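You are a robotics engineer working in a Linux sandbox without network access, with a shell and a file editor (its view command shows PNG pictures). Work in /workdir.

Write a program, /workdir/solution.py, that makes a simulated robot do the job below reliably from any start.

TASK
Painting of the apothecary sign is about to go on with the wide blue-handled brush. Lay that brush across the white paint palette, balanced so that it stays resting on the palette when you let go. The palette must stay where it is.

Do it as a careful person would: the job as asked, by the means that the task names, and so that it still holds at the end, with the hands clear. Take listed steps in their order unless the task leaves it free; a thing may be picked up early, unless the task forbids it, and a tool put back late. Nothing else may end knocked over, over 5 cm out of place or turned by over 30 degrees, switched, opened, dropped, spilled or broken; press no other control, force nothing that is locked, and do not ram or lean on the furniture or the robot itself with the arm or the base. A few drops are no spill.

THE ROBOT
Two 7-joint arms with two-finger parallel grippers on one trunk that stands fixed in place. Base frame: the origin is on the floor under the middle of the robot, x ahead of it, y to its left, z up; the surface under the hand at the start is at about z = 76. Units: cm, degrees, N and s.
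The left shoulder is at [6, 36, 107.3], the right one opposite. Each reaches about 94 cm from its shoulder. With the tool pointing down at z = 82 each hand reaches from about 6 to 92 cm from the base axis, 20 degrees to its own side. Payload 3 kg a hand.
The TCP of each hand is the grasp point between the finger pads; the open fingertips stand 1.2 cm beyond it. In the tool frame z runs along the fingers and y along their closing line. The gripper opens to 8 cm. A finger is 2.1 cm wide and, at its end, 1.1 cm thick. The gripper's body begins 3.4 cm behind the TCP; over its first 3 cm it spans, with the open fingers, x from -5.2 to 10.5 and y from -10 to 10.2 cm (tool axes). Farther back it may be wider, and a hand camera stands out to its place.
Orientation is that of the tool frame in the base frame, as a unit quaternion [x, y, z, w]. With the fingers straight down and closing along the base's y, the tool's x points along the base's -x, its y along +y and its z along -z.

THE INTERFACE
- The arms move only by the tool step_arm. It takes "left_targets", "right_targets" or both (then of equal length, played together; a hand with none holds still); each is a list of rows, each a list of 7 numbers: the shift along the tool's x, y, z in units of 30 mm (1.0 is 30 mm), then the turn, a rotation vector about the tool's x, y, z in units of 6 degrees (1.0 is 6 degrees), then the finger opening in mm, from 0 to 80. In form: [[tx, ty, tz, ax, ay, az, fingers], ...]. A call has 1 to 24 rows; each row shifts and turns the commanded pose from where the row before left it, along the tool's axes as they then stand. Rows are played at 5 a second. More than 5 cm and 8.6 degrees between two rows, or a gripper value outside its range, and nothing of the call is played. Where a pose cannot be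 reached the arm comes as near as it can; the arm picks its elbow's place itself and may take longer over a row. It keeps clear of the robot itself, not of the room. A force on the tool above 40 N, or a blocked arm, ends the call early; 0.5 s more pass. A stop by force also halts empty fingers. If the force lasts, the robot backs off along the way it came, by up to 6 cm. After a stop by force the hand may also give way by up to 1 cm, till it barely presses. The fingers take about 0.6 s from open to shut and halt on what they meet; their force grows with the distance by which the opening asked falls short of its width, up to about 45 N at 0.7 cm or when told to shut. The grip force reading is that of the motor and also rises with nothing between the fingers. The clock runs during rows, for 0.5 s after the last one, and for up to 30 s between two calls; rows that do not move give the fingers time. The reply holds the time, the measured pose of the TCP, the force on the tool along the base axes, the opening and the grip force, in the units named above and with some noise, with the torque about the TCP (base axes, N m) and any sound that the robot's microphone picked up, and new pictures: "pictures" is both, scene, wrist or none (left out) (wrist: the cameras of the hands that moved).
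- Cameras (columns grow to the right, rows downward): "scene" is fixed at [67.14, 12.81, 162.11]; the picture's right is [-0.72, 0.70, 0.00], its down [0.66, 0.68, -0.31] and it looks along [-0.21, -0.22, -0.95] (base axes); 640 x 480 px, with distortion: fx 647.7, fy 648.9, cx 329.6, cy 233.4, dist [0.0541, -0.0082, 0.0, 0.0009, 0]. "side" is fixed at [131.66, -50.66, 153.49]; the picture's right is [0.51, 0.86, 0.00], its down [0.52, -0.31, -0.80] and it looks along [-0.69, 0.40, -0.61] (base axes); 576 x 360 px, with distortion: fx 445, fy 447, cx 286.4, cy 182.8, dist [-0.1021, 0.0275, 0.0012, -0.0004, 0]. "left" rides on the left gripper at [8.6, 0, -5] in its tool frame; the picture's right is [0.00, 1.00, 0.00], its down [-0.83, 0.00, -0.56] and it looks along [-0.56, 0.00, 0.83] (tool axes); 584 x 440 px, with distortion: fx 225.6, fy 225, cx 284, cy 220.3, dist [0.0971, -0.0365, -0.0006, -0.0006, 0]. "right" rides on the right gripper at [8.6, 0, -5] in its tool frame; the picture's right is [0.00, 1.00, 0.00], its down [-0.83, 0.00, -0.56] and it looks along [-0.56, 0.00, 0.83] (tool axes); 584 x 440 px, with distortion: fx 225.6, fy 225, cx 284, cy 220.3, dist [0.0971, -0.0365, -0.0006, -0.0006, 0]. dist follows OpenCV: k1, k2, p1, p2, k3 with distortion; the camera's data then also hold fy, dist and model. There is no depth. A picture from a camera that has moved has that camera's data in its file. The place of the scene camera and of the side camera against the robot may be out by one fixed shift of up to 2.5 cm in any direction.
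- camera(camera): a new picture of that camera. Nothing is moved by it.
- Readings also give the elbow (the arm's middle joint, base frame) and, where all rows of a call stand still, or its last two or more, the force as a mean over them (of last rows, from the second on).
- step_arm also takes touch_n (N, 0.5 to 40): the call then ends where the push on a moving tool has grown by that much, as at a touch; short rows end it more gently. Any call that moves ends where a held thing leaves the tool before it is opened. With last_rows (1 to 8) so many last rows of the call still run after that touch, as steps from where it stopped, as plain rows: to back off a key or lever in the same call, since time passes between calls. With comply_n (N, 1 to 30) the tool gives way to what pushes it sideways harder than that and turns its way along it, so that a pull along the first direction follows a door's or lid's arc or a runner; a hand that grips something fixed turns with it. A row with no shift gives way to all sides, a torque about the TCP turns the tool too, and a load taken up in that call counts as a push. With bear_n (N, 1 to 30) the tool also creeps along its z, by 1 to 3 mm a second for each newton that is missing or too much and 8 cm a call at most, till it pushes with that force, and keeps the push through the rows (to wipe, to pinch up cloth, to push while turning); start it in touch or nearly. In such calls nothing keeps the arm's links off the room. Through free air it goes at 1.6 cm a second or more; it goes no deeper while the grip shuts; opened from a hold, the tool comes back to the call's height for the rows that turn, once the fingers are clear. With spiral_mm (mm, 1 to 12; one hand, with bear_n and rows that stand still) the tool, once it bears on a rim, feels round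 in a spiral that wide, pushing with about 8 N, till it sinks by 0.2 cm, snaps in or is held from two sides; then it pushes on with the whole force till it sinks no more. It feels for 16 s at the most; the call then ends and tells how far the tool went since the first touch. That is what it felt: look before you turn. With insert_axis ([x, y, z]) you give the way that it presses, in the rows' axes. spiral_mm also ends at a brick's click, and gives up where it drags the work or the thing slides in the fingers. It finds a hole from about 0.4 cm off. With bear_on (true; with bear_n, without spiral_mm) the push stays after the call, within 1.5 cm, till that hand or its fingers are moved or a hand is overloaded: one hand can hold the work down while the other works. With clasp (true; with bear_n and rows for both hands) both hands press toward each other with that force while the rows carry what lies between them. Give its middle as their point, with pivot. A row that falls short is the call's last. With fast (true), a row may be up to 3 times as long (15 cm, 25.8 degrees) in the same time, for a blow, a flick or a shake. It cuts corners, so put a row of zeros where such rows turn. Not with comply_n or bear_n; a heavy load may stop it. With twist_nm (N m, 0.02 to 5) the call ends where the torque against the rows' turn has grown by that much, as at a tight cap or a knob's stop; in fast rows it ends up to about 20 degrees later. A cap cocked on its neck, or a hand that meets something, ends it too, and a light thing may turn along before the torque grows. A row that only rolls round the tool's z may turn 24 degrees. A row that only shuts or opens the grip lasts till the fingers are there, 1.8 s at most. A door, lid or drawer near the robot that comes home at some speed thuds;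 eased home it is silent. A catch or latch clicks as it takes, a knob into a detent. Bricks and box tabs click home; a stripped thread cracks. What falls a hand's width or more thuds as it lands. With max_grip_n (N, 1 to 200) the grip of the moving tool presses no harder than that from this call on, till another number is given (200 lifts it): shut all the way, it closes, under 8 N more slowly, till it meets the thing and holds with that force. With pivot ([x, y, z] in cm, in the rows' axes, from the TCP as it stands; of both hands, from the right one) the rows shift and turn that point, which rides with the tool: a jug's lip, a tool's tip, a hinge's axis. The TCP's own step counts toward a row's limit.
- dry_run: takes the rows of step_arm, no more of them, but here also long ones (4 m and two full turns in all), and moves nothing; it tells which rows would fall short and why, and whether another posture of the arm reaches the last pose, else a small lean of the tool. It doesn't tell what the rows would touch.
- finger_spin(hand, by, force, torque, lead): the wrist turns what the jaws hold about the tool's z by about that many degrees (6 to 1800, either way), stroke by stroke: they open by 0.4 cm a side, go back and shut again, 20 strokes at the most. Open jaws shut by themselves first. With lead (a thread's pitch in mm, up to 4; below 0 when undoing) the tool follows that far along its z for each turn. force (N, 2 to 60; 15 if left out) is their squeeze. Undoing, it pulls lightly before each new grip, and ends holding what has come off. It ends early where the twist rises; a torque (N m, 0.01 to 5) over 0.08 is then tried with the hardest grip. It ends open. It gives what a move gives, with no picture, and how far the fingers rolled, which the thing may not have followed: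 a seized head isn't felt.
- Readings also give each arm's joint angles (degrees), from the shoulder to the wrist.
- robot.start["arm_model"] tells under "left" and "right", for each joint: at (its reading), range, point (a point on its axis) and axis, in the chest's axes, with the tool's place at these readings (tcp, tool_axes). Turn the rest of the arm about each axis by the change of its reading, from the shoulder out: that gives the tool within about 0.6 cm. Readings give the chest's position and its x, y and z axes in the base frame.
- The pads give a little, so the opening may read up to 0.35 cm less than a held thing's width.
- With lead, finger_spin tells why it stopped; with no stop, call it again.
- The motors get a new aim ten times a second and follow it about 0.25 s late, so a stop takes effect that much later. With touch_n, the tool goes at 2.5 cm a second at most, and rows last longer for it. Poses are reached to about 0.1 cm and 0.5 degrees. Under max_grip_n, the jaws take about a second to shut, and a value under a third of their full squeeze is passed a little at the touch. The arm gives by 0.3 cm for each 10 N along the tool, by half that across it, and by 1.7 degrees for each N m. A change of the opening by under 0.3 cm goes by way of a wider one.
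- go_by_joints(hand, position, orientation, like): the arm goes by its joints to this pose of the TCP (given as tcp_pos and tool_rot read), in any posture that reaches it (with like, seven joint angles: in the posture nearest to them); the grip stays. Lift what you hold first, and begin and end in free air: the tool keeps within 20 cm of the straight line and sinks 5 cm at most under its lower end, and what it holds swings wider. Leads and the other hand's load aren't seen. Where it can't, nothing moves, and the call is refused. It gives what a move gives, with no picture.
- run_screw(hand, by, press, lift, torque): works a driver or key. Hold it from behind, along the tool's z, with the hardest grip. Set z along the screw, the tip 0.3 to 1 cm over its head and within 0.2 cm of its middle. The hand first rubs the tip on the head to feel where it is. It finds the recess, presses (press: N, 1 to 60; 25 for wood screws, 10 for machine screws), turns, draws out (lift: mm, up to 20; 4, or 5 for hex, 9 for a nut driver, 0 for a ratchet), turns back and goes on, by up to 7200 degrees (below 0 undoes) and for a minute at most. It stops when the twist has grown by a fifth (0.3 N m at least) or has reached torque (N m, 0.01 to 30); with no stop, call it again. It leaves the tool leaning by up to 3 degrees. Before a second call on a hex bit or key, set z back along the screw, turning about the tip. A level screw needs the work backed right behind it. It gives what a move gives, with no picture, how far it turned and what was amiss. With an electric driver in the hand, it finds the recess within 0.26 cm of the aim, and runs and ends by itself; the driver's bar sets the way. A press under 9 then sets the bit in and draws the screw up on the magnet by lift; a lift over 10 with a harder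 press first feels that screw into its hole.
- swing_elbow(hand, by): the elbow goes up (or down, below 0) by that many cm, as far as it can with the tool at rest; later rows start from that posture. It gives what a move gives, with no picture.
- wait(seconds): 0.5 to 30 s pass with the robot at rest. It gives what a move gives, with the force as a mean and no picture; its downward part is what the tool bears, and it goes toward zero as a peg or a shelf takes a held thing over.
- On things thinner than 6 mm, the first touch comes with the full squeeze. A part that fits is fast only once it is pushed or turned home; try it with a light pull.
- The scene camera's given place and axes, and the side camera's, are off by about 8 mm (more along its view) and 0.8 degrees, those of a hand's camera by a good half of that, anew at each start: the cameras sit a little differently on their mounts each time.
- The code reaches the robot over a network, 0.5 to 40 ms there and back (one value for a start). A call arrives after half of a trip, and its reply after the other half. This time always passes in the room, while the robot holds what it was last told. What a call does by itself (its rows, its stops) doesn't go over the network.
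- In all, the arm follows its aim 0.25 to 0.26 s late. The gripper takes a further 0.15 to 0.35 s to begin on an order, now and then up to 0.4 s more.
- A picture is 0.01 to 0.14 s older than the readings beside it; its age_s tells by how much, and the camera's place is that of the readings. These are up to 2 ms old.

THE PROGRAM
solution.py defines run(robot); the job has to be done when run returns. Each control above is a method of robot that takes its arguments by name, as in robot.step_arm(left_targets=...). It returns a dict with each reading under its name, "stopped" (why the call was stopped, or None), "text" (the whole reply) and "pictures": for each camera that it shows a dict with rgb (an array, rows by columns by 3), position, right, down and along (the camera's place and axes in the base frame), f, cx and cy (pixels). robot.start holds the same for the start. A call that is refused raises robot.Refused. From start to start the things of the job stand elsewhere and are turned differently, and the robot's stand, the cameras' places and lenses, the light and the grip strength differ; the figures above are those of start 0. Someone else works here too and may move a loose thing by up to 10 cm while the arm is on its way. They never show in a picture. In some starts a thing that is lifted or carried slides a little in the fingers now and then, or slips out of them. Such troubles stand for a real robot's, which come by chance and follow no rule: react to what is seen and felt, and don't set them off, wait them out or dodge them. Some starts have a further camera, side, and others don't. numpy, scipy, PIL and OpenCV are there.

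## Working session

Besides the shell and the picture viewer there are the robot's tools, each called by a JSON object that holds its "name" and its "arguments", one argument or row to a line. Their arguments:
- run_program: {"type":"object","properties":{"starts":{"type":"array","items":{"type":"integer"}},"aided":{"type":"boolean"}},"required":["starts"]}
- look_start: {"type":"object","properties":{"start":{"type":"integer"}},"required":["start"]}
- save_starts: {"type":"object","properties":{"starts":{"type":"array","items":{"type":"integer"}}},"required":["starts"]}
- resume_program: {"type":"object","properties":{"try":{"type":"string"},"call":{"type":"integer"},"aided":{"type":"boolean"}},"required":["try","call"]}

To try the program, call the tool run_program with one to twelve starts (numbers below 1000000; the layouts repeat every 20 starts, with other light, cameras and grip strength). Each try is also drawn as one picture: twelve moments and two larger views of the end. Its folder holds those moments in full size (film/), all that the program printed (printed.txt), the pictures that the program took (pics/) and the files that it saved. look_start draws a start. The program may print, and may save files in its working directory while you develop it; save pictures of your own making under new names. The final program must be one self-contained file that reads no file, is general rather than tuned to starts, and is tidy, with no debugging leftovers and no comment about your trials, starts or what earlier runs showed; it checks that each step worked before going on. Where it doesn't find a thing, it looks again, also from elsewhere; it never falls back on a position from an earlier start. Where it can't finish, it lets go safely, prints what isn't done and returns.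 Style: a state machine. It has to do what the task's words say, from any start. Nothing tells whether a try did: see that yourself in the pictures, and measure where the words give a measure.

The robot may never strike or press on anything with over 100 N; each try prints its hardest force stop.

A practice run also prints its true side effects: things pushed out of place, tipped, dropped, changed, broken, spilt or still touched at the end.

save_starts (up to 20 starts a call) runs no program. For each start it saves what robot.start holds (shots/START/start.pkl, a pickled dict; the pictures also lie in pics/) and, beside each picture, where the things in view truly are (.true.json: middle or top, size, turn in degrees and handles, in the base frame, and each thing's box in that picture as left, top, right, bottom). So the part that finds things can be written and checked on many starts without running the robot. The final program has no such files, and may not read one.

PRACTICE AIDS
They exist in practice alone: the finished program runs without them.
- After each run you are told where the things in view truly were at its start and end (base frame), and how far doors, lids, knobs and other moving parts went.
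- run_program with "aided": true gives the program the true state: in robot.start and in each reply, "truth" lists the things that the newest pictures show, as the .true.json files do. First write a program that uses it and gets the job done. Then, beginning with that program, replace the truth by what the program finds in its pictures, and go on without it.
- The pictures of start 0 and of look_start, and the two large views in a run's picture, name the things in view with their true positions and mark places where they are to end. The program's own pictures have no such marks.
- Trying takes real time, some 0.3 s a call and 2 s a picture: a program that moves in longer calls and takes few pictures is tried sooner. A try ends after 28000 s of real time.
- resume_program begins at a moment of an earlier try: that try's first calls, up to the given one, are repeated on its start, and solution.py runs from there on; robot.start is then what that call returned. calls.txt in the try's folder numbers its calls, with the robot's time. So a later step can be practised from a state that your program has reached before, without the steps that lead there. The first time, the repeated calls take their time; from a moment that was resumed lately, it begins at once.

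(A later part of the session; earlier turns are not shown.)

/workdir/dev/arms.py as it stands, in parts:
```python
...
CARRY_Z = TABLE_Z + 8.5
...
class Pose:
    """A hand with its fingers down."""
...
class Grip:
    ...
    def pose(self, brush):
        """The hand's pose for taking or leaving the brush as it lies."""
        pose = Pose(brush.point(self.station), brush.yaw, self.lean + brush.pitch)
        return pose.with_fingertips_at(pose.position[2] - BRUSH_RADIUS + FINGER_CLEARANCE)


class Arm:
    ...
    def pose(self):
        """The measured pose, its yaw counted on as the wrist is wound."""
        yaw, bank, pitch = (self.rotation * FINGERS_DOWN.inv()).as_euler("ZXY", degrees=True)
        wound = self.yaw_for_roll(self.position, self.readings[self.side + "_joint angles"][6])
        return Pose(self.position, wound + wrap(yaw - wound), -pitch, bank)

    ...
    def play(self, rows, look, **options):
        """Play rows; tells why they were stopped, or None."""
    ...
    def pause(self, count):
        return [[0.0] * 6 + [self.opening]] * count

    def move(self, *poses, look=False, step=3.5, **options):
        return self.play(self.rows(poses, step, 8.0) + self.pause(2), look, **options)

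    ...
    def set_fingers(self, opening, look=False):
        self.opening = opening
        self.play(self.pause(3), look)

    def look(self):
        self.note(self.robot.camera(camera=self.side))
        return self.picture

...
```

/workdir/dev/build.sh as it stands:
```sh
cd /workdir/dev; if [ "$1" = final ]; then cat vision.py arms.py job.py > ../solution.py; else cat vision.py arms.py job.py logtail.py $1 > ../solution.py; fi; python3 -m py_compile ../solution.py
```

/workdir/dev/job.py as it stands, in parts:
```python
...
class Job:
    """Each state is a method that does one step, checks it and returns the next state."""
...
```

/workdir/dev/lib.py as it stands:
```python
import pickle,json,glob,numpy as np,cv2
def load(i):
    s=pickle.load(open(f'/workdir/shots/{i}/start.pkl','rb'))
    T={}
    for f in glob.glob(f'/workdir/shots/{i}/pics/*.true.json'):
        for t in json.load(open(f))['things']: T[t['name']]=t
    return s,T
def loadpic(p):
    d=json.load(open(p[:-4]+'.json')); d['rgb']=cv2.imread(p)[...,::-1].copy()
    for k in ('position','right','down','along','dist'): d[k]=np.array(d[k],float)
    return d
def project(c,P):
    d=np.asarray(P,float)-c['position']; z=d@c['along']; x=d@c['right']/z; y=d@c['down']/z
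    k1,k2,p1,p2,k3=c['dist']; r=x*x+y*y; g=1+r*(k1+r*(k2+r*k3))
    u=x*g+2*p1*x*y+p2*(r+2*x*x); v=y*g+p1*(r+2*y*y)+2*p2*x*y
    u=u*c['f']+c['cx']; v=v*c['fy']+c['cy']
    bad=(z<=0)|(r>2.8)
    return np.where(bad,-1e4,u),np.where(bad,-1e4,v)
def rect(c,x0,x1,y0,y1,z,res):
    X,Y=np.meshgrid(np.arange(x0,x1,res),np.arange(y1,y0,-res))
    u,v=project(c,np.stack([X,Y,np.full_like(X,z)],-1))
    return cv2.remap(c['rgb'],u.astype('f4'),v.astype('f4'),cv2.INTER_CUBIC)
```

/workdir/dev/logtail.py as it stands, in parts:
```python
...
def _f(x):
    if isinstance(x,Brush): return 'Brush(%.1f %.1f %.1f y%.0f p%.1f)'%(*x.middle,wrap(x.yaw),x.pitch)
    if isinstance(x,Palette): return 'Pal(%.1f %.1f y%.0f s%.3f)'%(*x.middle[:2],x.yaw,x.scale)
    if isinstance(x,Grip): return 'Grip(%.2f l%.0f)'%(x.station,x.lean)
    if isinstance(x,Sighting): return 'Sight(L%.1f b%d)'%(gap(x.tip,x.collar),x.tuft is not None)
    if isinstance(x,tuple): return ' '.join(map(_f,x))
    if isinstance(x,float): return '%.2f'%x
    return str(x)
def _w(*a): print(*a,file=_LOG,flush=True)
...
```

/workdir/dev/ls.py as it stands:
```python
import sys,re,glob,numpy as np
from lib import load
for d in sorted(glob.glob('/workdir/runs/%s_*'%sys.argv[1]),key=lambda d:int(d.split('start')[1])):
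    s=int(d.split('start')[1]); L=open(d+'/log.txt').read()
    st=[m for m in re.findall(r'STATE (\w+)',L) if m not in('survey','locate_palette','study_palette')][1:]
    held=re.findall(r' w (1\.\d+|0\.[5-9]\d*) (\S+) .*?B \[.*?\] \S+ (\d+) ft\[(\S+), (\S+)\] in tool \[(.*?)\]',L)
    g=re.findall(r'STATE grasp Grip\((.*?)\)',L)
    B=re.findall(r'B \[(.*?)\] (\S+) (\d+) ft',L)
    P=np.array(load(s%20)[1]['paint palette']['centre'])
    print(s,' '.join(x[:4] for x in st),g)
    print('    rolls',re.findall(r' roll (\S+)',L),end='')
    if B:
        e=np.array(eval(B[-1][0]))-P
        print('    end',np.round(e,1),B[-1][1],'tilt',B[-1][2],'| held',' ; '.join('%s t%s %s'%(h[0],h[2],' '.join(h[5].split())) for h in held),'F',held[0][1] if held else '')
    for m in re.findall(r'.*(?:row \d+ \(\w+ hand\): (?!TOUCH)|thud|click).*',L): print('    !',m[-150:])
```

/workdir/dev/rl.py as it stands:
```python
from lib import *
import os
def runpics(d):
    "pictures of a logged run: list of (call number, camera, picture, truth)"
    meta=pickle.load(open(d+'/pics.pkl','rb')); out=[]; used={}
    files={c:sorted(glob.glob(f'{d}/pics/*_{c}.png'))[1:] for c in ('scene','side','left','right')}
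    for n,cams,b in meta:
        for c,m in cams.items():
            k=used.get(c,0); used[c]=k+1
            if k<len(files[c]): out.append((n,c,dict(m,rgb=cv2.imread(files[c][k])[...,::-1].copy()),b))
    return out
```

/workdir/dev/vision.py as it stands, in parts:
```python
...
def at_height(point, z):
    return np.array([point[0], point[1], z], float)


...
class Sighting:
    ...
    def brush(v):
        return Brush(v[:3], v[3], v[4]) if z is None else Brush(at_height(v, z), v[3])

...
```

{"name": "run_program", "arguments": {
  "starts": [60,62,63,64,65,66,67,68],
  "aided": true
}}

```text
start 60: the program ran to its end; ended at 124 s after 73 calls; force stops 0; side effects: none; picture: runs/014_start60/film.png
truly, at the start (base frame, cm): varnish brush middle [50.6, 5.5, 76.7], turned -17.0 degrees; paint palette middle [74.3, -8.8, 76.6], turned -90.0 degrees; terry rag middle [60.7, -12.0, 76.9]; apothecary sign middle [68.6, -36.1, 76.6], turned -90.0 degrees; tube cap middle [49.8, 19.2, 78.4], turned 93.0 degrees; felt sheet middle [71.0, -36.7, 76.1]; tube cap middle [50.3, 29.5, 78.4], turned 87.0 degrees; lamp black paint tube middle [58.1, 19.6, 77.3], turned 93.0 degrees; antique gold paint tube middle [58.6, 29.0, 77.3], turned 87.0 degrees; tube cap middle [49.3, 36.3, 78.4], turned 92.0 degrees; copper paint tube middle [57.6, 36.7, 77.3], turned 92.0 degrees; lattice medallion middle [87.1, -20.4, 76.2], turned -90.0 degrees; letter o middle [84.3, -39.1, 76.2], turned -90.0 degrees; letter o middle [85.4, -37.5, 76.2], turned -90.0 degrees; letter y middle [88.6, -23.1, 76.2], turned -90.0 degrees; flat paint brush middle [53.8, -54.6, 76.7], turned 63.0 degrees
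truly, at the end (base frame, cm): varnish brush middle [74.5, -8.8, 77.9], turned -39.0 degrees; paint palette middle [74.3, -8.8, 76.6], turned -90.0 degrees; tube cap middle [49.8, 45.0, 78.4], turned 90.0 degrees; tube cap middle [49.3, 36.3, 78.4], turned 92.0 degrees; tube cap middle [50.3, 29.5, 78.4], turned 87.0 degrees; olive green paint tube middle [58.1, 45.0, 77.3], turned 90.0 degrees; copper paint tube middle [57.6, 36.7, 77.3], turned 92.0 degrees; flat paint brush middle [53.8, -54.6, 76.7], turned 63.0 degrees; antique gold paint tube middle [58.6, 29.0, 77.3], turned 87.0 degrees; tube cap middle [57.7, -57.5, 78.4], turned 92.0 degrees; tube cap middle [49.8, 19.2, 78.4], turned 93.0 degrees; apothecary sign middle [68.6, -36.1, 76.6], turned -90.0 degrees; lamp black paint tube middle [58.1, 19.6, 77.3], turned 93.0 degrees; pearl grey paint tube middle [66.0, -57.3, 77.3], turned 92.0 degrees; felt sheet middle [71.0, -36.7, 76.1]
Done: the brush rests across the palette.

start 62: the program ran to its end; ended at 103 s after 61 calls; force stops 0; side effects: none; picture: runs/014_start62/film.png
truly, at the start (base frame, cm): varnish brush middle [48.2, -6.9, 76.7], turned -87.0 degrees; paint palette middle [74.3, -13.8, 76.6], turned -90.0 degrees; lamp black paint tube middle [58.1, 14.6, 77.3], turned 93.0 degrees; tube cap middle [49.8, 14.2, 78.4], turned 93.0 degrees; antique gold paint tube middle [58.6, 24.0, 77.3], turned 87.0 degrees; apothecary sign middle [68.6, -41.1, 76.6], turned -90.0 degrees; tube cap middle [50.3, 24.5, 78.4], turned 87.0 degrees; flat paint brush middle [53.8, -59.6, 76.7], turned 63.0 degrees; felt sheet middle [71.0, -41.7, 76.1]; copper paint tube middle [57.6, 31.7, 77.3], turned 92.0 degrees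; tube cap middle [57.7, -62.5, 78.4], turned 92.0 degrees; felt scrap middle [79.0, -1.4, 77.2]; tube cap middle [49.3, 31.3, 78.4], turned 92.0 degrees; pearl grey paint tube middle [66.0, -62.3, 77.3], turned 92.0 degrees; terry rag middle [60.7, -17.0, 76.9]; detail brush middle [78.0, 31.0, 76.3], turned -86.0 degrees
truly, at the end (base frame, cm): varnish brush middle [74.1, -14.1, 77.9], turned -40.0 degrees; paint palette middle [74.3, -13.8, 76.6], turned -90.0 degrees; tube cap middle [49.8, 40.0, 78.4], turned 90.0 degrees; tube cap middle [49.3, 31.3, 78.4], turned 92.0 degrees; olive green paint tube middle [58.1, 40.0, 77.3], turned 90.0 degrees; copper paint tube middle [57.6, 31.7, 77.3], turned 92.0 degrees; tube cap middle [50.3, 24.5, 78.4], turned 87.0 degrees; flat paint brush middle [53.8, -59.6, 76.7], turned 63.0 degrees; antique gold paint tube middle [58.6, 24.0, 77.3], turned 87.0 degrees; tube cap middle [57.7, -62.5, 78.4], turned 92.0 degrees; apothecary sign middle [68.6, -41.1, 76.6], turned -90.0 degrees; tube cap middle [49.8, 14.2, 78.4], turned 93.0 degrees; felt sheet middle [71.0, -41.7, 76.1]; pearl grey paint tube middle [66.0, -62.3, 77.3], turned 92.0 degrees; lamp black paint tube middle [58.1, 14.6, 77.3], turned 93.0 degrees; terry rag middle [60.7, -17.1, 76.9]
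Done: the brush rests across the palette.

start 63: the program ran to its end; ended at 88 s after 48 calls; force stops 0; side effects: none; picture: runs/014_start63/film.png
truly, at the start (base frame, cm): varnish brush middle [56.6, 9.7, 76.7], turned -169.0 degrees; paint palette middle [79.3, -8.8, 76.6], turned -90.0 degrees; antique gold paint tube middle [63.6, 29.0, 77.3], turned 87.0 degrees; lamp black paint tube middle [63.1, 19.6, 77.3], turned 93.0 degrees; tube cap middle [55.3, 29.5, 78.4], turned 87.0 degrees; tube cap middle [54.8, 19.2, 78.4], turned 93.0 degrees; copper paint tube middle [62.6, 36.7, 77.3], turned 92.0 degrees; tube cap middle [54.3, 36.3, 78.4], turned 92.0 degrees; terry rag middle [65.7, -12.0, 76.9]; olive green paint tube middle [63.1, 45.0, 77.3], turned 90.0 degrees; tube cap middle [54.8, 45.0, 78.4], turned 90.0 degrees; detail brush middle [83.0, 36.0, 76.3], turned -86.0 degrees; apothecary sign middle [73.6, -36.1, 76.6], turned -90.0 degrees; felt sheet middle [76.0, -36.7, 76.1]; felt scrap middle [84.0, 3.6, 77.2]; mixing cup middle [97.0, 20.0, 79.5], turned -90.0 degrees
truly, at the end (base frame, cm): varnish brush middle [79.2, -8.9, 77.9], turned -41.0 degrees; paint palette middle [79.3, -8.8, 76.6], turned -90.0 degrees; tube cap middle [54.8, 45.0, 78.4], turned 90.0 degrees; tube cap middle [54.3, 36.3, 78.4], turned 92.0 degrees; tube cap middle [55.3, 29.5, 78.4], turned 87.0 degrees; olive green paint tube middle [63.1, 45.0, 77.3], turned 90.0 degrees; copper paint tube middle [62.6, 36.7, 77.3], turned 92.0 degrees; flat paint brush middle [58.8, -54.6, 76.7], turned 63.0 degrees; antique gold paint tube middle [63.6, 29.0, 77.3], turned 87.0 degrees; tube cap middle [62.7, -57.5, 78.4], turned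 92.0 degrees; tube cap middle [54.8, 19.2, 78.4], turned 93.0 degrees; lamp black paint tube middle [63.1, 19.6, 77.3], turned 93.0 degrees; apothecary sign middle [73.6, -36.1, 76.6], turned -90.0 degrees; pearl grey paint tube middle [71.0, -57.3, 77.3], turned 92.0 degrees; felt sheet middle [76.0, -36.7, 76.1]
Done: the brush rests across the palette.

start 64: the program ran to its end; ended at 86 s after 50 calls; force stops 0; side effects: none; picture: runs/014_start64/film.png
truly, at the start (base frame, cm): varnish brush middle [53.3, -2.0, 76.7], turned 175.0 degrees; paint palette middle [74.3, -8.8, 76.6], turned -90.0 degrees; lamp black paint tube middle [58.1, 19.6, 77.3], turned 93.0 degrees; tube cap middle [49.8, 19.2, 78.4], turned 93.0 degrees; antique gold paint tube middle [58.6, 29.0, 77.3], turned 87.0 degrees; tube cap middle [50.3, 29.5, 78.4], turned 87.0 degrees; apothecary sign middle [68.6, -36.1, 76.6], turned -90.0 degrees; tube cap middle [49.3, 36.3, 78.4], turned 92.0 degrees; copper paint tube middle [57.6, 36.7, 77.3], turned 92.0 degrees; felt sheet middle [71.0, -36.7, 76.1]; flat paint brush middle [53.8, -54.6, 76.7], turned 63.0 degrees; tube cap middle [57.7, -57.5, 78.4], turned 92.0 degrees; felt scrap middle [79.0, 3.6, 77.2]; pearl grey paint tube middle [66.0, -57.3, 77.3], turned 92.0 degrees; terry rag middle [60.7, -12.0, 76.9]; olive green paint tube middle [58.1, 45.0, 77.3], turned 90.0 degrees
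truly, at the end (base frame, cm): varnish brush middle [74.6, -9.3, 77.9], turned -39.0 degrees; paint palette middle [74.3, -8.8, 76.6], turned -90.0 degrees; tube cap middle [49.8, 45.0, 78.4], turned 90.0 degrees; tube cap middle [49.3, 36.3, 78.4], turned 92.0 degrees; tube cap middle [50.3, 29.5, 78.4], turned 87.0 degrees; olive green paint tube middle [58.1, 45.0, 77.3], turned 90.0 degrees; copper paint tube middle [57.6, 36.7, 77.3], turned 92.0 degrees; flat paint brush middle [53.8, -54.6, 76.7], turned 63.0 degrees; antique gold paint tube middle [58.6, 29.0, 77.3], turned 87.0 degrees; tube cap middle [57.7, -57.5, 78.4], turned 92.0 degrees; tube cap middle [49.8, 19.2, 78.4], turned 93.0 degrees; apothecary sign middle [68.6, -36.1, 76.6], turned -90.0 degrees; pearl grey paint tube middle [66.0, -57.3, 77.3], turned 92.0 degrees; lamp black paint tube middle [58.1, 19.6, 77.3], turned 93.0 degrees; felt sheet middle [71.0, -36.7, 76.1]
Done: the brush rests across the palette.

start 65: the program ran to its end; ended at 88 s after 49 calls; force stops 0; side effects: none; picture: runs/014_start65/film.png
truly, at the start (base frame, cm): varnish brush middle [54.0, -7.2, 76.7], turned -67.0 degrees; paint palette middle [79.3, -8.8, 76.6], turned -90.0 degrees; tube cap middle [54.8, 19.2, 78.4], turned 93.0 degrees; lamp black paint tube middle [63.1, 19.6, 77.3], turned 93.0 degrees; tube cap middle [55.3, 29.5, 78.4], turned 87.0 degrees; antique gold paint tube middle [63.6, 29.0, 77.3], turned 87.0 degrees; tube cap middle [54.3, 36.3, 78.4], turned 92.0 degrees; copper paint tube middle [62.6, 36.7, 77.3], turned 92.0 degrees; terry rag middle [65.7, -12.0, 76.9]; apothecary sign middle [73.6, -36.1, 76.6], turned -90.0 degrees; flat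 paint brush middle [58.8, -54.6, 76.7], turned 63.0 degrees; tube cap middle [54.8, 45.0, 78.4], turned 90.0 degrees; olive green paint tube middle [63.1, 45.0, 77.3], turned 90.0 degrees; felt sheet middle [76.0, -36.7, 76.1]; tube cap middle [62.7, -57.5, 78.4], turned 92.0 degrees; felt scrap middle [84.0, 3.6, 77.2]
truly, at the end (base frame, cm): varnish brush middle [79.6, -9.2, 77.9], turned -40.0 degrees; paint palette middle [79.4, -8.6, 76.6], turned -91.0 degrees; tube cap middle [54.8, 45.0, 78.4], turned 90.0 degrees; tube cap middle [54.3, 36.3, 78.4], turned 92.0 degrees; tube cap middle [55.3, 29.5, 78.4], turned 87.0 degrees; olive green paint tube middle [63.1, 45.0, 77.3], turned 90.0 degrees; copper paint tube middle [62.6, 36.7, 77.3], turned 92.0 degrees; flat paint brush middle [58.8, -54.6, 76.7], turned 63.0 degrees; antique gold paint tube middle [63.6, 29.0, 77.3], turned 87.0 degrees; tube cap middle [62.7, -57.5, 78.4], turned 92.0 degrees; tube cap middle [54.8, 19.2, 78.4], turned 93.0 degrees; lamp black paint tube middle [63.1, 19.6, 77.3], turned 93.0 degrees; apothecary sign middle [73.6, -36.1, 76.6], turned -90.0 degrees; pearl grey paint tube middle [71.0, -57.3, 77.3], turned 92.0 degrees; felt sheet middle [76.0, -36.7, 76.1]
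Done: the brush rests across the palette.

start 66: the program ran to its end; ended at 283 s after 144 calls; force stops 0; side effects: rag was pushed out of place; picture: runs/014_start66/film.png
truly, at the start (base frame, cm): varnish brush middle [48.6, -6.8, 76.7], turned 65.0 degrees; paint palette middle [74.3, -13.8, 76.6], turned -90.0 degrees; lamp black paint tube middle [58.1, 14.6, 77.3], turned 93.0 degrees; tube cap middle [49.8, 14.2, 78.4], turned 93.0 degrees; antique gold paint tube middle [58.6, 24.0, 77.3], turned 87.0 degrees; tube cap middle [50.3, 24.5, 78.4], turned 87.0 degrees; terry rag middle [60.7, -17.0, 76.9]; copper paint tube middle [57.6, 31.7, 77.3], turned 92.0 degrees; felt scrap middle [79.0, -1.4, 77.2]; tube cap middle [49.3, 31.3, 78.4], turned 92.0 degrees; detail brush middle [78.0, 31.0, 76.3], turned -86.0 degrees; apothecary sign middle [68.6, -41.1, 76.6], turned -90.0 degrees; mixing cup middle [92.0, 15.0, 79.5], turned -90.0 degrees; olive green paint tube middle [58.1, 40.0, 77.3], turned 90.0 degrees; felt sheet middle [71.0, -41.7, 76.1]; dragonfly middle [85.8, -10.0, 76.2], turned -90.0 degrees
truly, at the end (base frame, cm): varnish brush middle [59.7, -17.2, 77.0], turned -149.0 degrees; paint palette middle [75.7, -13.9, 76.6], turned -87.0 degrees; tube cap middle [49.8, 40.0, 78.4], turned 90.0 degrees; tube cap middle [49.3, 31.3, 78.4], turned 92.0 degrees; olive green paint tube middle [58.1, 40.0, 77.3], turned 90.0 degrees; copper paint tube middle [57.6, 31.7, 77.3], turned 92.0 degrees; tube cap middle [50.3, 24.5, 78.4], turned 87.0 degrees; flat paint brush middle [53.8, -59.6, 76.7], turned 63.0 degrees; antique gold paint tube middle [58.6, 24.0, 77.3], turned 87.0 degrees; tube cap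 middle [57.7, -62.5, 78.4], turned 92.0 degrees; apothecary sign middle [68.6, -41.1, 76.6], turned -90.0 degrees; tube cap middle [49.8, 14.2, 78.4], turned 93.0 degrees; felt sheet middle [71.0, -41.7, 76.1]; pearl grey paint tube middle [66.0, -62.3, 77.3], turned 92.0 degrees; lamp black paint tube middle [58.1, 14.6, 77.3], turned 93.0 degrees
Not done: the brush is not known to rest on the palette; the palette can't be found.

start 67: the program ran to its end; ended at 108 s after 61 calls; force stops 0; side effects: none; picture: runs/014_start67/film.png
truly, at the start (base frame, cm): varnish brush middle [62.4, 9.0, 76.7], turned 42.0 degrees; paint palette middle [79.3, -3.8, 76.6], turned -90.0 degrees; tube cap middle [54.8, 24.2, 78.4], turned 93.0 degrees; lamp black paint tube middle [63.1, 24.6, 77.3], turned 93.0 degrees; tube cap middle [55.3, 34.5, 78.4], turned 87.0 degrees; antique gold paint tube middle [63.6, 34.0, 77.3], turned 87.0 degrees; terry rag middle [65.7, -7.0, 76.9]; apothecary sign middle [73.6, -31.1, 76.6], turned -90.0 degrees; tube cap middle [54.3, 41.3, 78.4], turned 92.0 degrees; copper paint tube middle [62.6, 41.7, 77.3], turned 92.0 degrees; felt sheet middle [76.0, -31.7, 76.1]; tube cap middle [54.8, 50.0, 78.4], turned 90.0 degrees; flat paint brush middle [58.8, -49.6, 76.7], turned 63.0 degrees; olive green paint tube middle [63.1, 50.0, 77.3], turned 90.0 degrees; felt scrap middle [84.0, 8.6, 77.2]; detail brush middle [83.0, 41.0, 76.3], turned -86.0 degrees
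truly, at the end (base frame, cm): varnish brush middle [79.3, -4.3, 77.9], turned -40.0 degrees; paint palette middle [79.2, -3.7, 76.6], turned -90.0 degrees; tube cap middle [54.3, 41.3, 78.4], turned 92.0 degrees; tube cap middle [54.8, 50.0, 78.4], turned 90.0 degrees; tube cap middle [55.3, 34.5, 78.4], turned 87.0 degrees; copper paint tube middle [62.6, 41.7, 77.3], turned 92.0 degrees; flat paint brush middle [58.8, -49.6, 76.7], turned 63.0 degrees; tube cap middle [54.8, 24.2, 78.4], turned 93.0 degrees; olive green paint tube middle [63.1, 50.0, 77.3], turned 90.0 degrees; antique gold paint tube middle [63.6, 34.0, 77.3], turned 87.0 degrees; tube cap middle [62.7, -52.5, 78.4], turned 92.0 degrees; lamp black paint tube middle [63.1, 24.6, 77.3], turned 93.0 degrees; pearl grey paint tube middle [71.0, -52.3, 77.3], turned 92.0 degrees; apothecary sign middle [73.6, -31.1, 76.6], turned -90.0 degrees
Done: the brush rests across the palette.

start 68: the program ran to its end; ended at 87 s after 50 calls; force stops 0; side effects: none; picture: runs/014_start68/film.png
truly, at the start (base frame, cm): varnish brush middle [55.4, -3.8, 76.7], turned 11.0 degrees; paint palette middle [81.0, -15.4, 76.6], turned 85.0 degrees; tube cap middle [54.8, 14.2, 78.4], turned 93.0 degrees; lamp black paint tube middle [63.1, 14.6, 77.3], turned 93.0 degrees; tube cap middle [55.3, 24.5, 78.4], turned 87.0 degrees; antique gold paint tube middle [63.6, 24.0, 77.3], turned 87.0 degrees; terry rag middle [65.7, -17.0, 76.9]; tube cap middle [54.3, 31.3, 78.4], turned 92.0 degrees; apothecary sign middle [73.6, -41.1, 76.6], turned -90.0 degrees; copper paint tube middle [62.6, 31.7, 77.3], turned 92.0 degrees; felt sheet middle [76.1, -41.7, 76.1]; tube cap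 middle [54.8, 40.0, 78.4], turned 90.0 degrees; olive green paint tube middle [63.1, 40.0, 77.3], turned 90.0 degrees; flat paint brush middle [58.8, -59.6, 76.7], turned 63.0 degrees; felt scrap middle [84.0, -1.3, 77.2]; lattice medallion middle [92.1, -25.3, 76.2], turned -90.0 degrees
truly, at the end (base frame, cm): varnish brush middle [81.0, -15.7, 77.9], turned -41.0 degrees; paint palette middle [81.0, -15.4, 76.6], turned 85.0 degrees; tube cap middle [54.8, 40.0, 78.4], turned 90.0 degrees; tube cap middle [54.3, 31.3, 78.4], turned 92.0 degrees; olive green paint tube middle [63.1, 40.0, 77.3], turned 90.0 degrees; tube cap middle [55.3, 24.5, 78.4], turned 87.0 degrees; copper paint tube middle [62.6, 31.7, 77.3], turned 92.0 degrees; flat paint brush middle [58.8, -59.6, 76.7], turned 63.0 degrees; antique gold paint tube middle [63.6, 24.0, 77.3], turned 87.0 degrees; tube cap middle [62.7, -62.5, 78.4], turned 92.0 degrees; tube cap middle [54.8, 14.2, 78.4], turned 93.0 degrees; apothecary sign middle [73.6, -41.1, 76.6], turned -90.0 degrees; lamp black paint tube middle [63.1, 14.6, 77.3], turned 93.0 degrees; pearl grey paint tube middle [71.0, -62.3, 77.3], turned 92.0 degrees; felt sheet middle [76.1, -41.7, 76.1]; terry rag middle [65.7, -16.8, 76.9]
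Done: the brush rests across the palette.
```

```bash
cd /workdir; python3 dev/ls.py 014 | cut -c1-260; sed -n '/HOOK/,$p' runs/014_start66/log.txt | sed -E 's/q7 \S+ //' | cut -c1-190 | head -90
```

```text
60 aim reac retr aim aim reac gras lift carr reco aim reac gras lift reco aim reac gras lift carr line lowe chec fini ['-1.00 l0', '-2.00 l0', '-2.00 l0']
    rolls []    end [0.2 0.  1.3] -39.0 tilt 36 | held 1.26 t1 1. 0.1 0.7 ; 1.26 t1 1. 0. 0.8 ; 1.24 t35 2.4 -0. 0.7 ; 1.26 t3 2.2 0. 0.5 ; 1.22 t26 2.2 0. 0.6 ; 1.22 t26 2.2 -0. 0.6 ; 1.21 t21 2.1 0.1 0.6 F 39.4
    ! .51] q7 -104.5 w 0.01 27.3 fz 0.3 | B [62.6, 2.1, 76.8] -27.0 3 ft[75.6, 78.1] in tool [1.2 1.1 7.7] row 8 (right hand): the held thing left the tool 
62 aim reac gras lift reco aim reac gras lift carr reco aim reac gras lift carr line lowe chec fini ['-2.00 l0', '-2.00 l0', '-2.00 l0']
    rolls []    end [-0.2 -0.3  1.3] -40.0 tilt 0 | held 1.29 t0 2.1 -0. 0.7 ; 1.27 t0 2.1 -0.1 0.7 ; 1.27 t0 2.2 -0. 0.7 ; 1.25 t19 2.2 0. 0.7 ; 1.25 t19 2.2 -0. 0.8 ; 1.24 t18 2.4 0. 0.8 ; 1.24 t18 2.4 0. 0.9 F 21.0
    !  q7 -46.4 w 0.01 14.9 fz -0.2 | B [48.4, -6.2, 76.7] -89.0 0 ft[76.0, 77.4] in tool [ 1.4 -0.2  7.8] row 8 (right hand): the held thing left the tool 
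63 aim reac gras lift carr reco aim reac gras lift carr line lowe chec fini ['-2.00 l0', '-2.00 l0']
    rolls []    end [-0.1 -0.1  1.3] -41.0 tilt 0 | held 1.27 t0 2. -0. 0.8 ; 1.27 t0 2. 0. 0.8 ; 1.26 t0 2. -0. 0.7 ; 1.26 t0 1.9 0. 0.7 ; 1.26 t0 1.9 0.1 0.8 ; 1.26 t1 1.9 0. 0.7 F 38.8
64 aim reac gras lift carr reco aim reac gras lift carr line lowe chec fini ['-1.00 l0', '-2.00 l0']
    rolls []    end [ 0.3 -0.5  1.3] -39.0 tilt 0 | held 1.28 t1 0.7 0. 0.7 ; 1.28 t1 0.7 0. 0.7 ; 1.22 t7 2. 0. 1.3 ; 1.22 t7 2.1 -0. 1.2 ; 1.22 t7 2. -0. 1.3 ; 1.22 t7 2. -0. 1.2 F 40.0
65 aim reac gras lift carr reco aim reac gras lift carr line lowe chec fini ['-2.00 l0', '-2.00 l0']
    rolls []    end [ 0.3 -0.4  1.3] -40.0 tilt 0 | held 1.26 t1 2.4 -0. 0.6 ; 1.26 t1 2.4 0. 0.6 ; 1.27 t5 2.5 -0. 0.5 ; 1.27 t5 2.5 -0. 0.5 ; 1.27 t1 2.5 0. 0.4 ; 1.27 t1 2.5 0. 0.5 F 31.1
66 aim reac gras lift carr reco aim reac gras lift carr line lowe chec aim reac gras lift carr line lowe chec aim reac gras lift carr line lowe chec aim reac gras lift carr let_ put_ ['-2.00 l0', '-3.00 l0', '-2.00 l0', '-3.00 l0', '-2.00 l0']
    rolls []    end [-32.7 -28.3  28.9] 180.0 tilt 22 | held 1.3 t0 2.1 0. 0.7 ; 1.3 t0 2.1 -0. 0.8 ; 1.24 t14 3.2 -0. 0.5 ; 1.24 t14 3.1 0. 0.5 ; 1.24 t14 3.2 0. 0.5 ; 1.24 t14 3.2 -0. 0.4 ; 1.29 t5 2.6 0. 0.6 ; 1.29 t5 2.5 0. 0.7 ; 1.29 t1 2.6 -0. 0.7 ; 1.29
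67 aim reac gras lift reco aim reac gras lift carr reco aim reac gras lift carr line lowe chec fini ['-2.00 l0', '-2.00 l0', '-3.00 l0']
    rolls []    end [ 0.  -0.5  1.3] -40.0 tilt 0 | held 1.28 t0 2.1 -0. 0.7 ; 1.3 t0 2.1 0. 0.8 ; 1.3 t1 2.1 0. 0.8 ; 1.27 t5 3.4 -0. 0.5 ; 1.27 t5 3.5 -0.1 0.5 ; 1.26 t18 3.5 -0. 0.5 ; 1.26 t18 3.5 0. 0.6 F 20.5
    ! 1] q7 -165.1 w 0.0 16.5 fz -0.5 | B [61.2, 8.3, 76.7] 41.0 0 ft[76.0, 77.4] in tool [ 0.9 -0.3  7.8] row 8 (right hand): the held thing left the tool 
68 aim reac gras lift carr reco loca aim reac gras lift carr line lowe chec fini ['-2.00 l0', '-1.00 l0']
    rolls []    end [ 0.  -0.3  1.3] -41.0 tilt 36 | held 1.26 t0 2.2 0. 0.7 ; 1.26 t0 2.2 0. 0.7 ; 1.26 t67 1.1 -0. 0.8 ; 1.26 t67 1.1 0. 0.8 ; 1.26 t68 1.1 -0. 0.8 ; 1.26 t68 1.1 -0. 0.8 F 37.8
HOOK drop 0.88
  #21 41.3 r [68.73, -17.63, 84.34] w 0.02 20.1 fz 0.0 | B [67.1, -18.2, 77.0] -21.0 5 ft[75.4, 78.6] in tool [-0.9  1.5  7.3]  
STATE recover Grip(-1.99 l0) Brush(74.4 -13.9 77.9 y-39 p0.0)
  #22 42.9 r [68.73, -17.63, 84.34] w 2.4 0.1 fz -0.1   
  #23 44.0 r [68.66, -17.69, 84.5] w 2.4 0.0 fz 0.9   
  #24 45.7 r [68.93, -17.75, 96.14] w 8.01 0.1 fz -0.1 | B [67.1, -18.2, 77.0] -21.0 5 ft[75.4, 78.6] in tool [-1.1  1.5 19.1]  
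       sight_brush Sight(L12.0 b1)
       fit_brush Brush(67.0 -17.9 76.7 y-20 p0.0) 0.24
STATE aim Grip(-1.99 l0) Brush(74.4 -13.9 77.9 y-39 p0.0)
  #26 47.6 r [66.77, -27.8, 96.0] w 8.01 0.1 fz -0.2 | B [67.1, -18.2, 77.0] -21.0 5 ft[75.4, 78.6] in tool [-3.  -9.1 19. ]  
       sight_brush Sight(L12.0 b1)
       fit_brush Brush(66.9 -17.9 76.7 y-22 p0.0) 0.25
  #27 49.7 r [68.75, -18.55, 85.25] w 8.01 0.0 fz -0.5 | B [67.1, -18.2, 77.0] -21.0 5 ft[75.4, 78.6] in tool [-1.7  0.3  8.3]  
       sight_brush Sight(L12.6 b1)
       fit_brush Brush(67.0 -18.0 76.9 y-20 p-4.5) 0.11
       lying_brush Brush(67.0 -18.0 76.9 y-20 p-4.5)
  #29 51.7 r [64.18, -17.06, 82.07] w 4.21 0.1 fz -0.7   
STATE reach_down Grip(-3.00 l0) Brush(74.4 -13.9 77.9 y-39 p0.0)
  #30 55.1 r [64.21, -16.91, 78.64] w 4.21 0.1 fz 0.1   
  #31 57.8 r [64.32, -16.98, 77.89] w 4.21 0.0 fz -0.4   
  #32 camera {'camera': 'right'} | B [67.1, -18.2, 77.0] -21.0 5 ft[75.4, 78.6]
       track_brush Brush(67.1 -18.0 76.9 y-20 p-4.5)
STATE grasp Grip(-3.00 l0) Brush(74.4 -13.9 77.9 y-39 p0.0)
  #33 60.1 r [64.33, -16.97, 77.94] w 1.24 23.5 fz 1.3 | B [67.3, -18.0, 77.2] -20.0 14 ft[75.4, 79.0] in tool [ 3.2 -0.   0.5]  
       track_brush Brush(67.0 -17.8 76.9 y-19 p-4.5)
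STATE lift Grip(-3.00 l0) Brush(74.4 -13.9 77.9 y-39 p0.0)
  #34 62.3 r [64.29, -17.04, 84.5] w 1.24 24.2 fz 0.0 | B [67.2, -18.1, 83.8] -20.0 14 ft[82.0, 85.6] in tool [3.1 0.  0.5]  
STATE carry Grip(-3.00 l0) Brush(74.4 -13.9 77.9 y-39 p0.0)
       track_brush Brush(67.0 -17.8 76.9 y-19 p-4.5)
       update Grip(-2.78 l0)
  #36 64.1 r [68.23, -17.39, 84.39] w 1.24 23.9 fz -0.7 | B [70.7, -19.4, 83.9] -39.0 14 ft[82.9, 84.9] in tool [3.2 0.  0.5]  
       find_palette Pal(74.2 -13.7 y-35 s0.998)
STATE line_up Grip(-2.78 l0) Brush(74.4 -13.9 77.9 y-39 p0.0)
       track_brush Brush(67.0 -17.8 76.9 y-19 p-4.5)
       update Grip(-2.78 l0)
  #37 66.8 r [71.94, -11.86, 84.3] w 1.24 23.7 fz 0.1   
  #38 69.7 r [72.03, -11.92, 80.0] w 1.24 24.1 fz -0.6 | B [74.5, -13.9, 79.6] -39.0 14 ft[78.6, 80.5] in tool [ 3.2 -0.   0.4]  
       track_brush Brush(67.0 -17.8 76.9 y-19 p-4.5)
       update Grip(-2.78 l0)
STATE lower Grip(-2.78 l0) Brush(74.2 -13.7 77.9 y-39 p0.0)
  #39 73.2 r [72.01, -11.89, 78.93] w 1.24 23.6 fz 1.7  row 15 (right hand): TOUCH 
  #40 74.9 r [71.91, -11.94, 78.87] w 2.34 0.7 fz 0.0   
  #41 76.7 r [71.82, -12.02, 84.57] w 2.33 0.1 fz -0.2   
STATE check Grip(-2.78 l0) Brush(74.2 -13.7 77.9 y-39 p0.0)
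  #42 78.4 r [71.95, -11.88, 95.94] w 7.97 0.1 fz -0.2   
  #44 80.3 r [71.01, -23.21, 96.09] w 7.97 0.0 fz 0.2 | B [74.5, -14.3, 78.2] -35.0 5 ft[76.5, 79.8] in tool [-3.  -9.1 17.9]  
       sight_brush Sight(L12.1 b1)
       find_palette None
  #45 83.1 r [70.95, -10.87, 87.55] w 7.97 0.1 fz -0.3 | B [74.5, -14.3, 78.2] -35.0 5 ft[76.5, 79.8] in tool [-0.4  0.4 10.6]  
       sight_brush Sight(L12.0 b1)
       fit_brush Brush(74.3 -14.0 77.9 y-35 p0.0) 0.25
       fit_brush Brush(74.3 -14.0 77.9 y-37 p0.0) 0.25
       fit_brush Brush(74.3 -14.1 78.0 y-35 p-5.0) 0.12
STATE aim Grip(-2.78 l0) Brush(74.2 -13.7 77.9 y-39 p0.0)
  #46 84.8 r [71.16, -10.95, 96.01] w 7.97 0.2 fz 0.9   
  #48 87.1 r [72.06, -23.34, 95.87] w 7.97 0.1 fz 0.5 | B [74.5, -14.3, 78.2] -35.0 5 ft[76.5, 79.8] in tool [-3.1 -8.8 17.7]  
       sight_brush Sight(L12.8 b1)
       fit_brush Brush(74.3 -13.4 76.7 y-37 p0.0) 0.51
  #49 89.2 r [75.84, -14.62, 85.47] w 7.97 0.1 fz -0.4 | B [74.5, -14.3, 78.2] -35.0 5 ft[76.5, 79.8] in tool [-1.3  0.5  7.3]  
       sight_brush Sight(L14.0 b1)
       fit_brush Brush(74.3 -14.1 78.0 y-35 p-5.0) 0.06
       lying_brush Brush(74.3 -14.1 78.0 y-35 p-5.0)
  #51 91.1 r [72.39, -12.85, 83.11] w 4.14 0.1 fz 0.1   
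STATE reach_down Grip(-2.00 l0) Brush(74.2 -13.7 77.9 y-39 p0.0)
  #52 94.4 r [72.54, -12.96, 79.52] w 4.14 0.0 fz 0.0   
  #53 96.7 r [72.4, -12.88, 79.05] w 4.14 0.0 fz 0.8   
  #54 camera {'camera': 'right'} | B [74.5, -14.3, 78.2] -35.0 5 ft[76.5, 79.8]
       track_brush Brush(74.4 -14.2 78.0 y-34 p-5.0)
STATE grasp Grip(-2.00 l0) Brush(74.2 -13.7 77.9 y-39 p0.0)
  #55 99.2 r [72.4, -12.9, 79.06] w 1.29 25.4 fz 0.0 | B [74.5, -14.4, 78.2] -35.0 5 ft[76.6, 79.8] in tool [2.6 0.  0.6]  
       track_brush Brush(74.4 -14.3 78.0 y-34 p-5.0)
STATE lift Grip(-2.00 l0) Brush(74.2 -13.7 77.9 y-39 p0.0)
  #56 101.2 r [72.39, -13.06, 84.48] w 1.29 25.0 fz -0.5 | B [74.4, -14.5, 83.6] -35.0 5 ft[82.0, 85.2] in tool [2.5 0.  0.7]  
STATE carry Grip(-2.00 l0) Brush(74.2 -13.7 77.9 y-39 p0.0)
       track_brush Brush(74.4 -14.2 78.0 y-34 p-5.0)
       update Grip(-2.41 l0)
  #58 102.8 r [67.75, -16.44, 84.34] w 1.29 25.4 fz -0.2 | B [69.5, -18.3, 83.6] -47.0 1 ft[82.8, 84.4] in tool [ 2.6 -0.   0.7]  
       find_palette Pal(74.1 -13.8 y-35 s1.004)
STATE line_up Grip(-2.41 l0) Brush(74.2 -13.7 77.9 y-47 p0.0)
       track_brush Brush(74.4 -14.2 78.0 y-35 p-5.0)
       update Grip(-2.39 l0)
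  #59 105.3 r [72.52, -11.98, 84.34] w 1.29 25.0 fz 0.2   
  #60 108.2 r [72.47, -11.99, 79.88] w 1.29 24.7 fz -1.0 | B [74.2, -13.9, 79.2] -47.0 0 ft[78.4, 79.9] in tool [2.6 0.1 0.7]  
       track_brush Brush(74.4 -14.3 78.0 y-36 p-5.0)
       update Grip(-2.40 l0)
STATE lower Grip(-2.39 l0) Brush(74.1 -13.8 77.9 y-47 p0.0)
  #61 112.1 r [72.46, -12.08, 78.97] w 1.29 24.8 fz 3.0  row 16 (right hand): TOUCH 
  #62 113.8 r [72.37, -12.11, 78.98] w 2.4 0.1 fz 0.2   
  #63 115.5 r [72.39, -12.1, 84.34] w 2.4 0.0 fz -0.2   
STATE check Grip(-2.39 l0) Brush(74.1 -13.8 77.9 y-47 p0.0)
```

View /workdir/runs/014_start66/film.png

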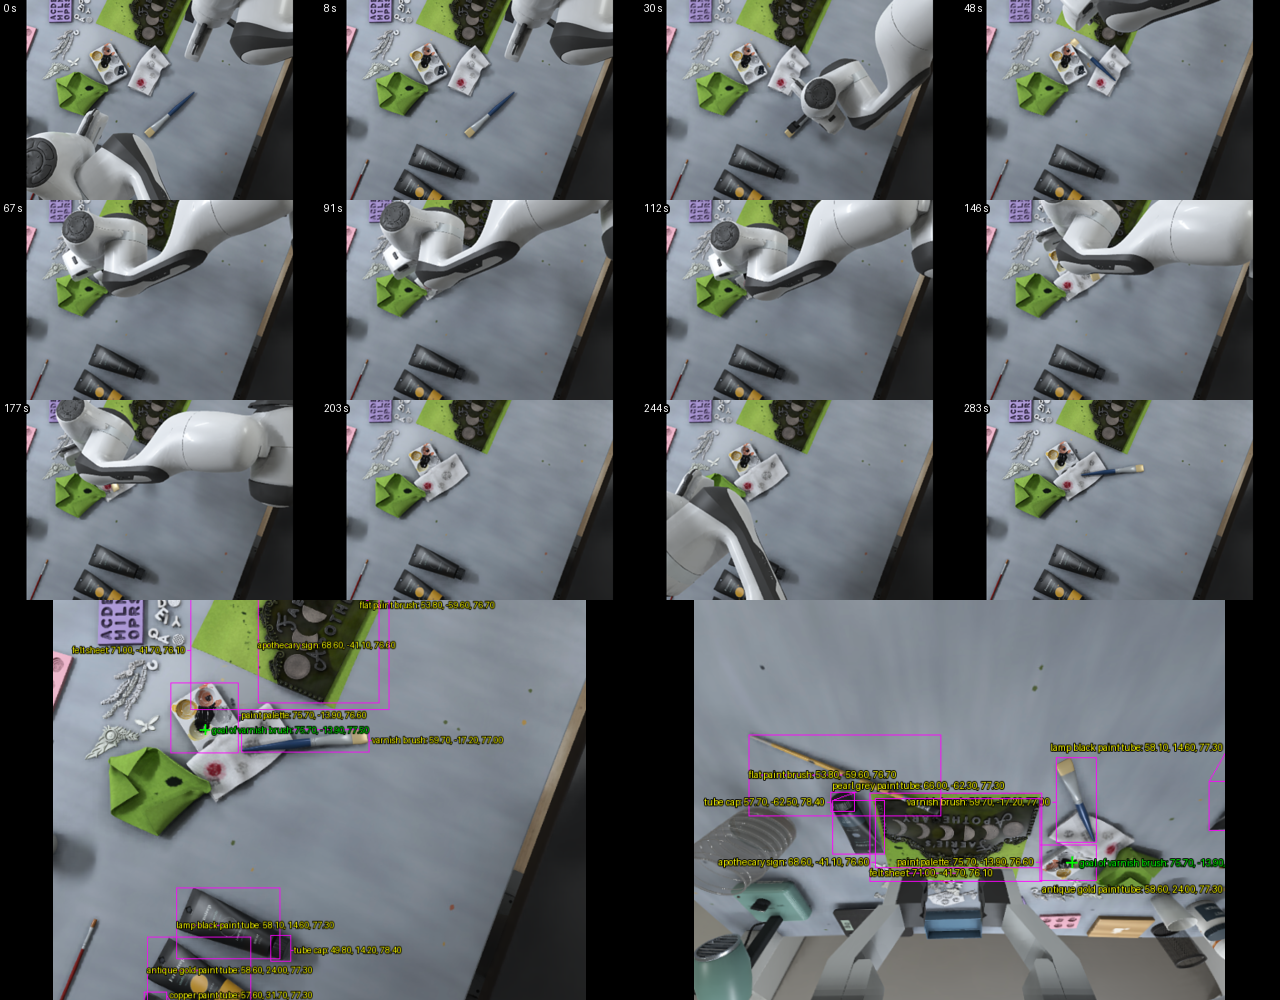

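```bash
cd /workdir; for f in runs/*/log.txt; do awk -v f=$f '/^STATE/{s=$2} /left the tool/{match($0,/row [0-9]+/); print f, s, $2, $4,$5,$6, substr($0,RSTART,RLENGTH)}' $f; done; ls -d runs/* | wc -l; grep -l "left the tool" runs/*/calls.txt runs/*/printed.txt 2>/dev/null | wc -l
cd dev; python3 - <<'E'
from rl import *
P=[p for p in runpics('/workdir/runs/014_start66') if p[0] in (27,33,34,36)]
im=[p[2]['rgb'][...,::-1] for p in P]
cv2.imwrite('/tmp/a.png',np.vstack([np.hstack(im[:2]),np.hstack(im[2:4])]))
E
```

```text
runs/009_start43/log.txt lift 46.0 [63.58, 7.56, 84.62] row 8
runs/009_start48/log.txt lift 33.4 [53.09, -4.31, 84.48] row 8
runs/009_start52/log.txt lift 55.4 [55.14, -1.44, 83.03] row 7
runs/009_start54/log.txt lift 53.5 [47.39, -2.11, 84.41] row 8
runs/010_start48/log.txt lift 49.2 [59.18, -3.49, 84.53] row 8
runs/011_start61/log.txt carry 48.7 [65.06, -4.92, 84.56] row 10
runs/014_start60/log.txt lift 74.2 [62.04, 3.65, 84.51] row 8
runs/014_start62/log.txt lift 29.6 [48.14, -4.76, 84.48] row 8
runs/014_start67/log.txt lift 31.8 [60.81, 7.51, 84.51] row 8
60
0
```

View /tmp/a.png

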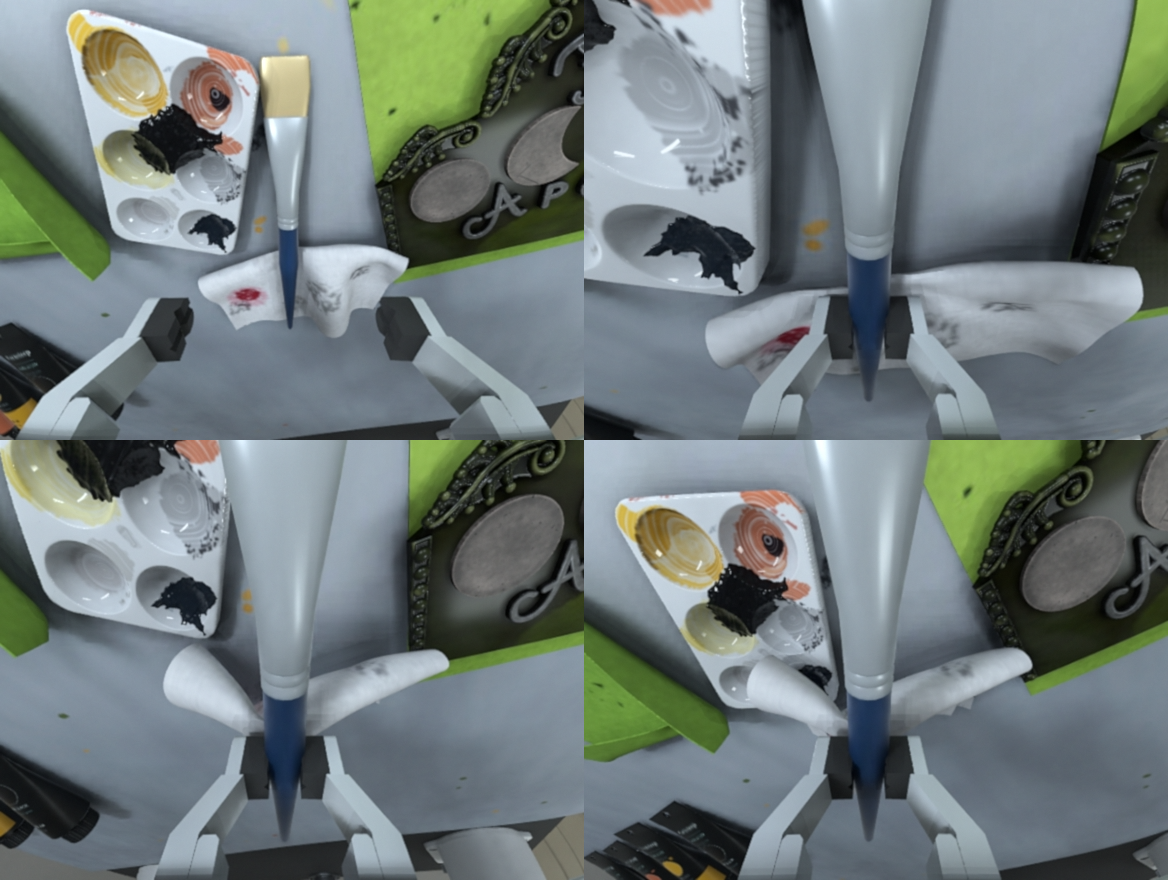

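```bash
cd /workdir/dev; cat > hook_rag.py <<'E'

import random as _r
_orig_carry=Job.carry
def _rag(): 
    t=_S['T']['terry rag']; return np.array(t['centre']),t['top_z']
def carry(self):
    arm=self.arm; n=_S.get('k',0); _S['k']=n+1
    self.robot.camera(camera='scene'); c,top=_rag()
    if n==0: _S['rag0']=c; _r.seed(int(abs(self.brush.yaw)//10))
    else: _w('RAG',np.round(c-_S['rag'],1),'top',top,'total',np.round(c-_S['rag0'],1),_f(self.grip),_f(self.brush),'PINCH' if c[2]-_S['rag'][2]>0.7 or top>81.5 else '')
    if n>=5 or (n and (c[2]-_S['rag'][2]>0.7 or top>81.5)): return None
    for _ in range(50):
        p=Pose(at_height(c[:2]+[_r.uniform(-6,6),_r.uniform(-8,9)],CARRY_Z),arm.pose.yaw+_r.uniform(-60,60))
        route=arm.route(p)
        if route: break
    arm.move(*route); arm.set_fingers(30); arm.play(arm.pause(4),False); self.robot.camera(camera='scene'); arm.look(); _S['rag']=_rag()[0]; self.visits.clear()
    return self.recover
Job.carry=carry
E
sh build.sh hook_rag.py
```

```text
(no output)
```

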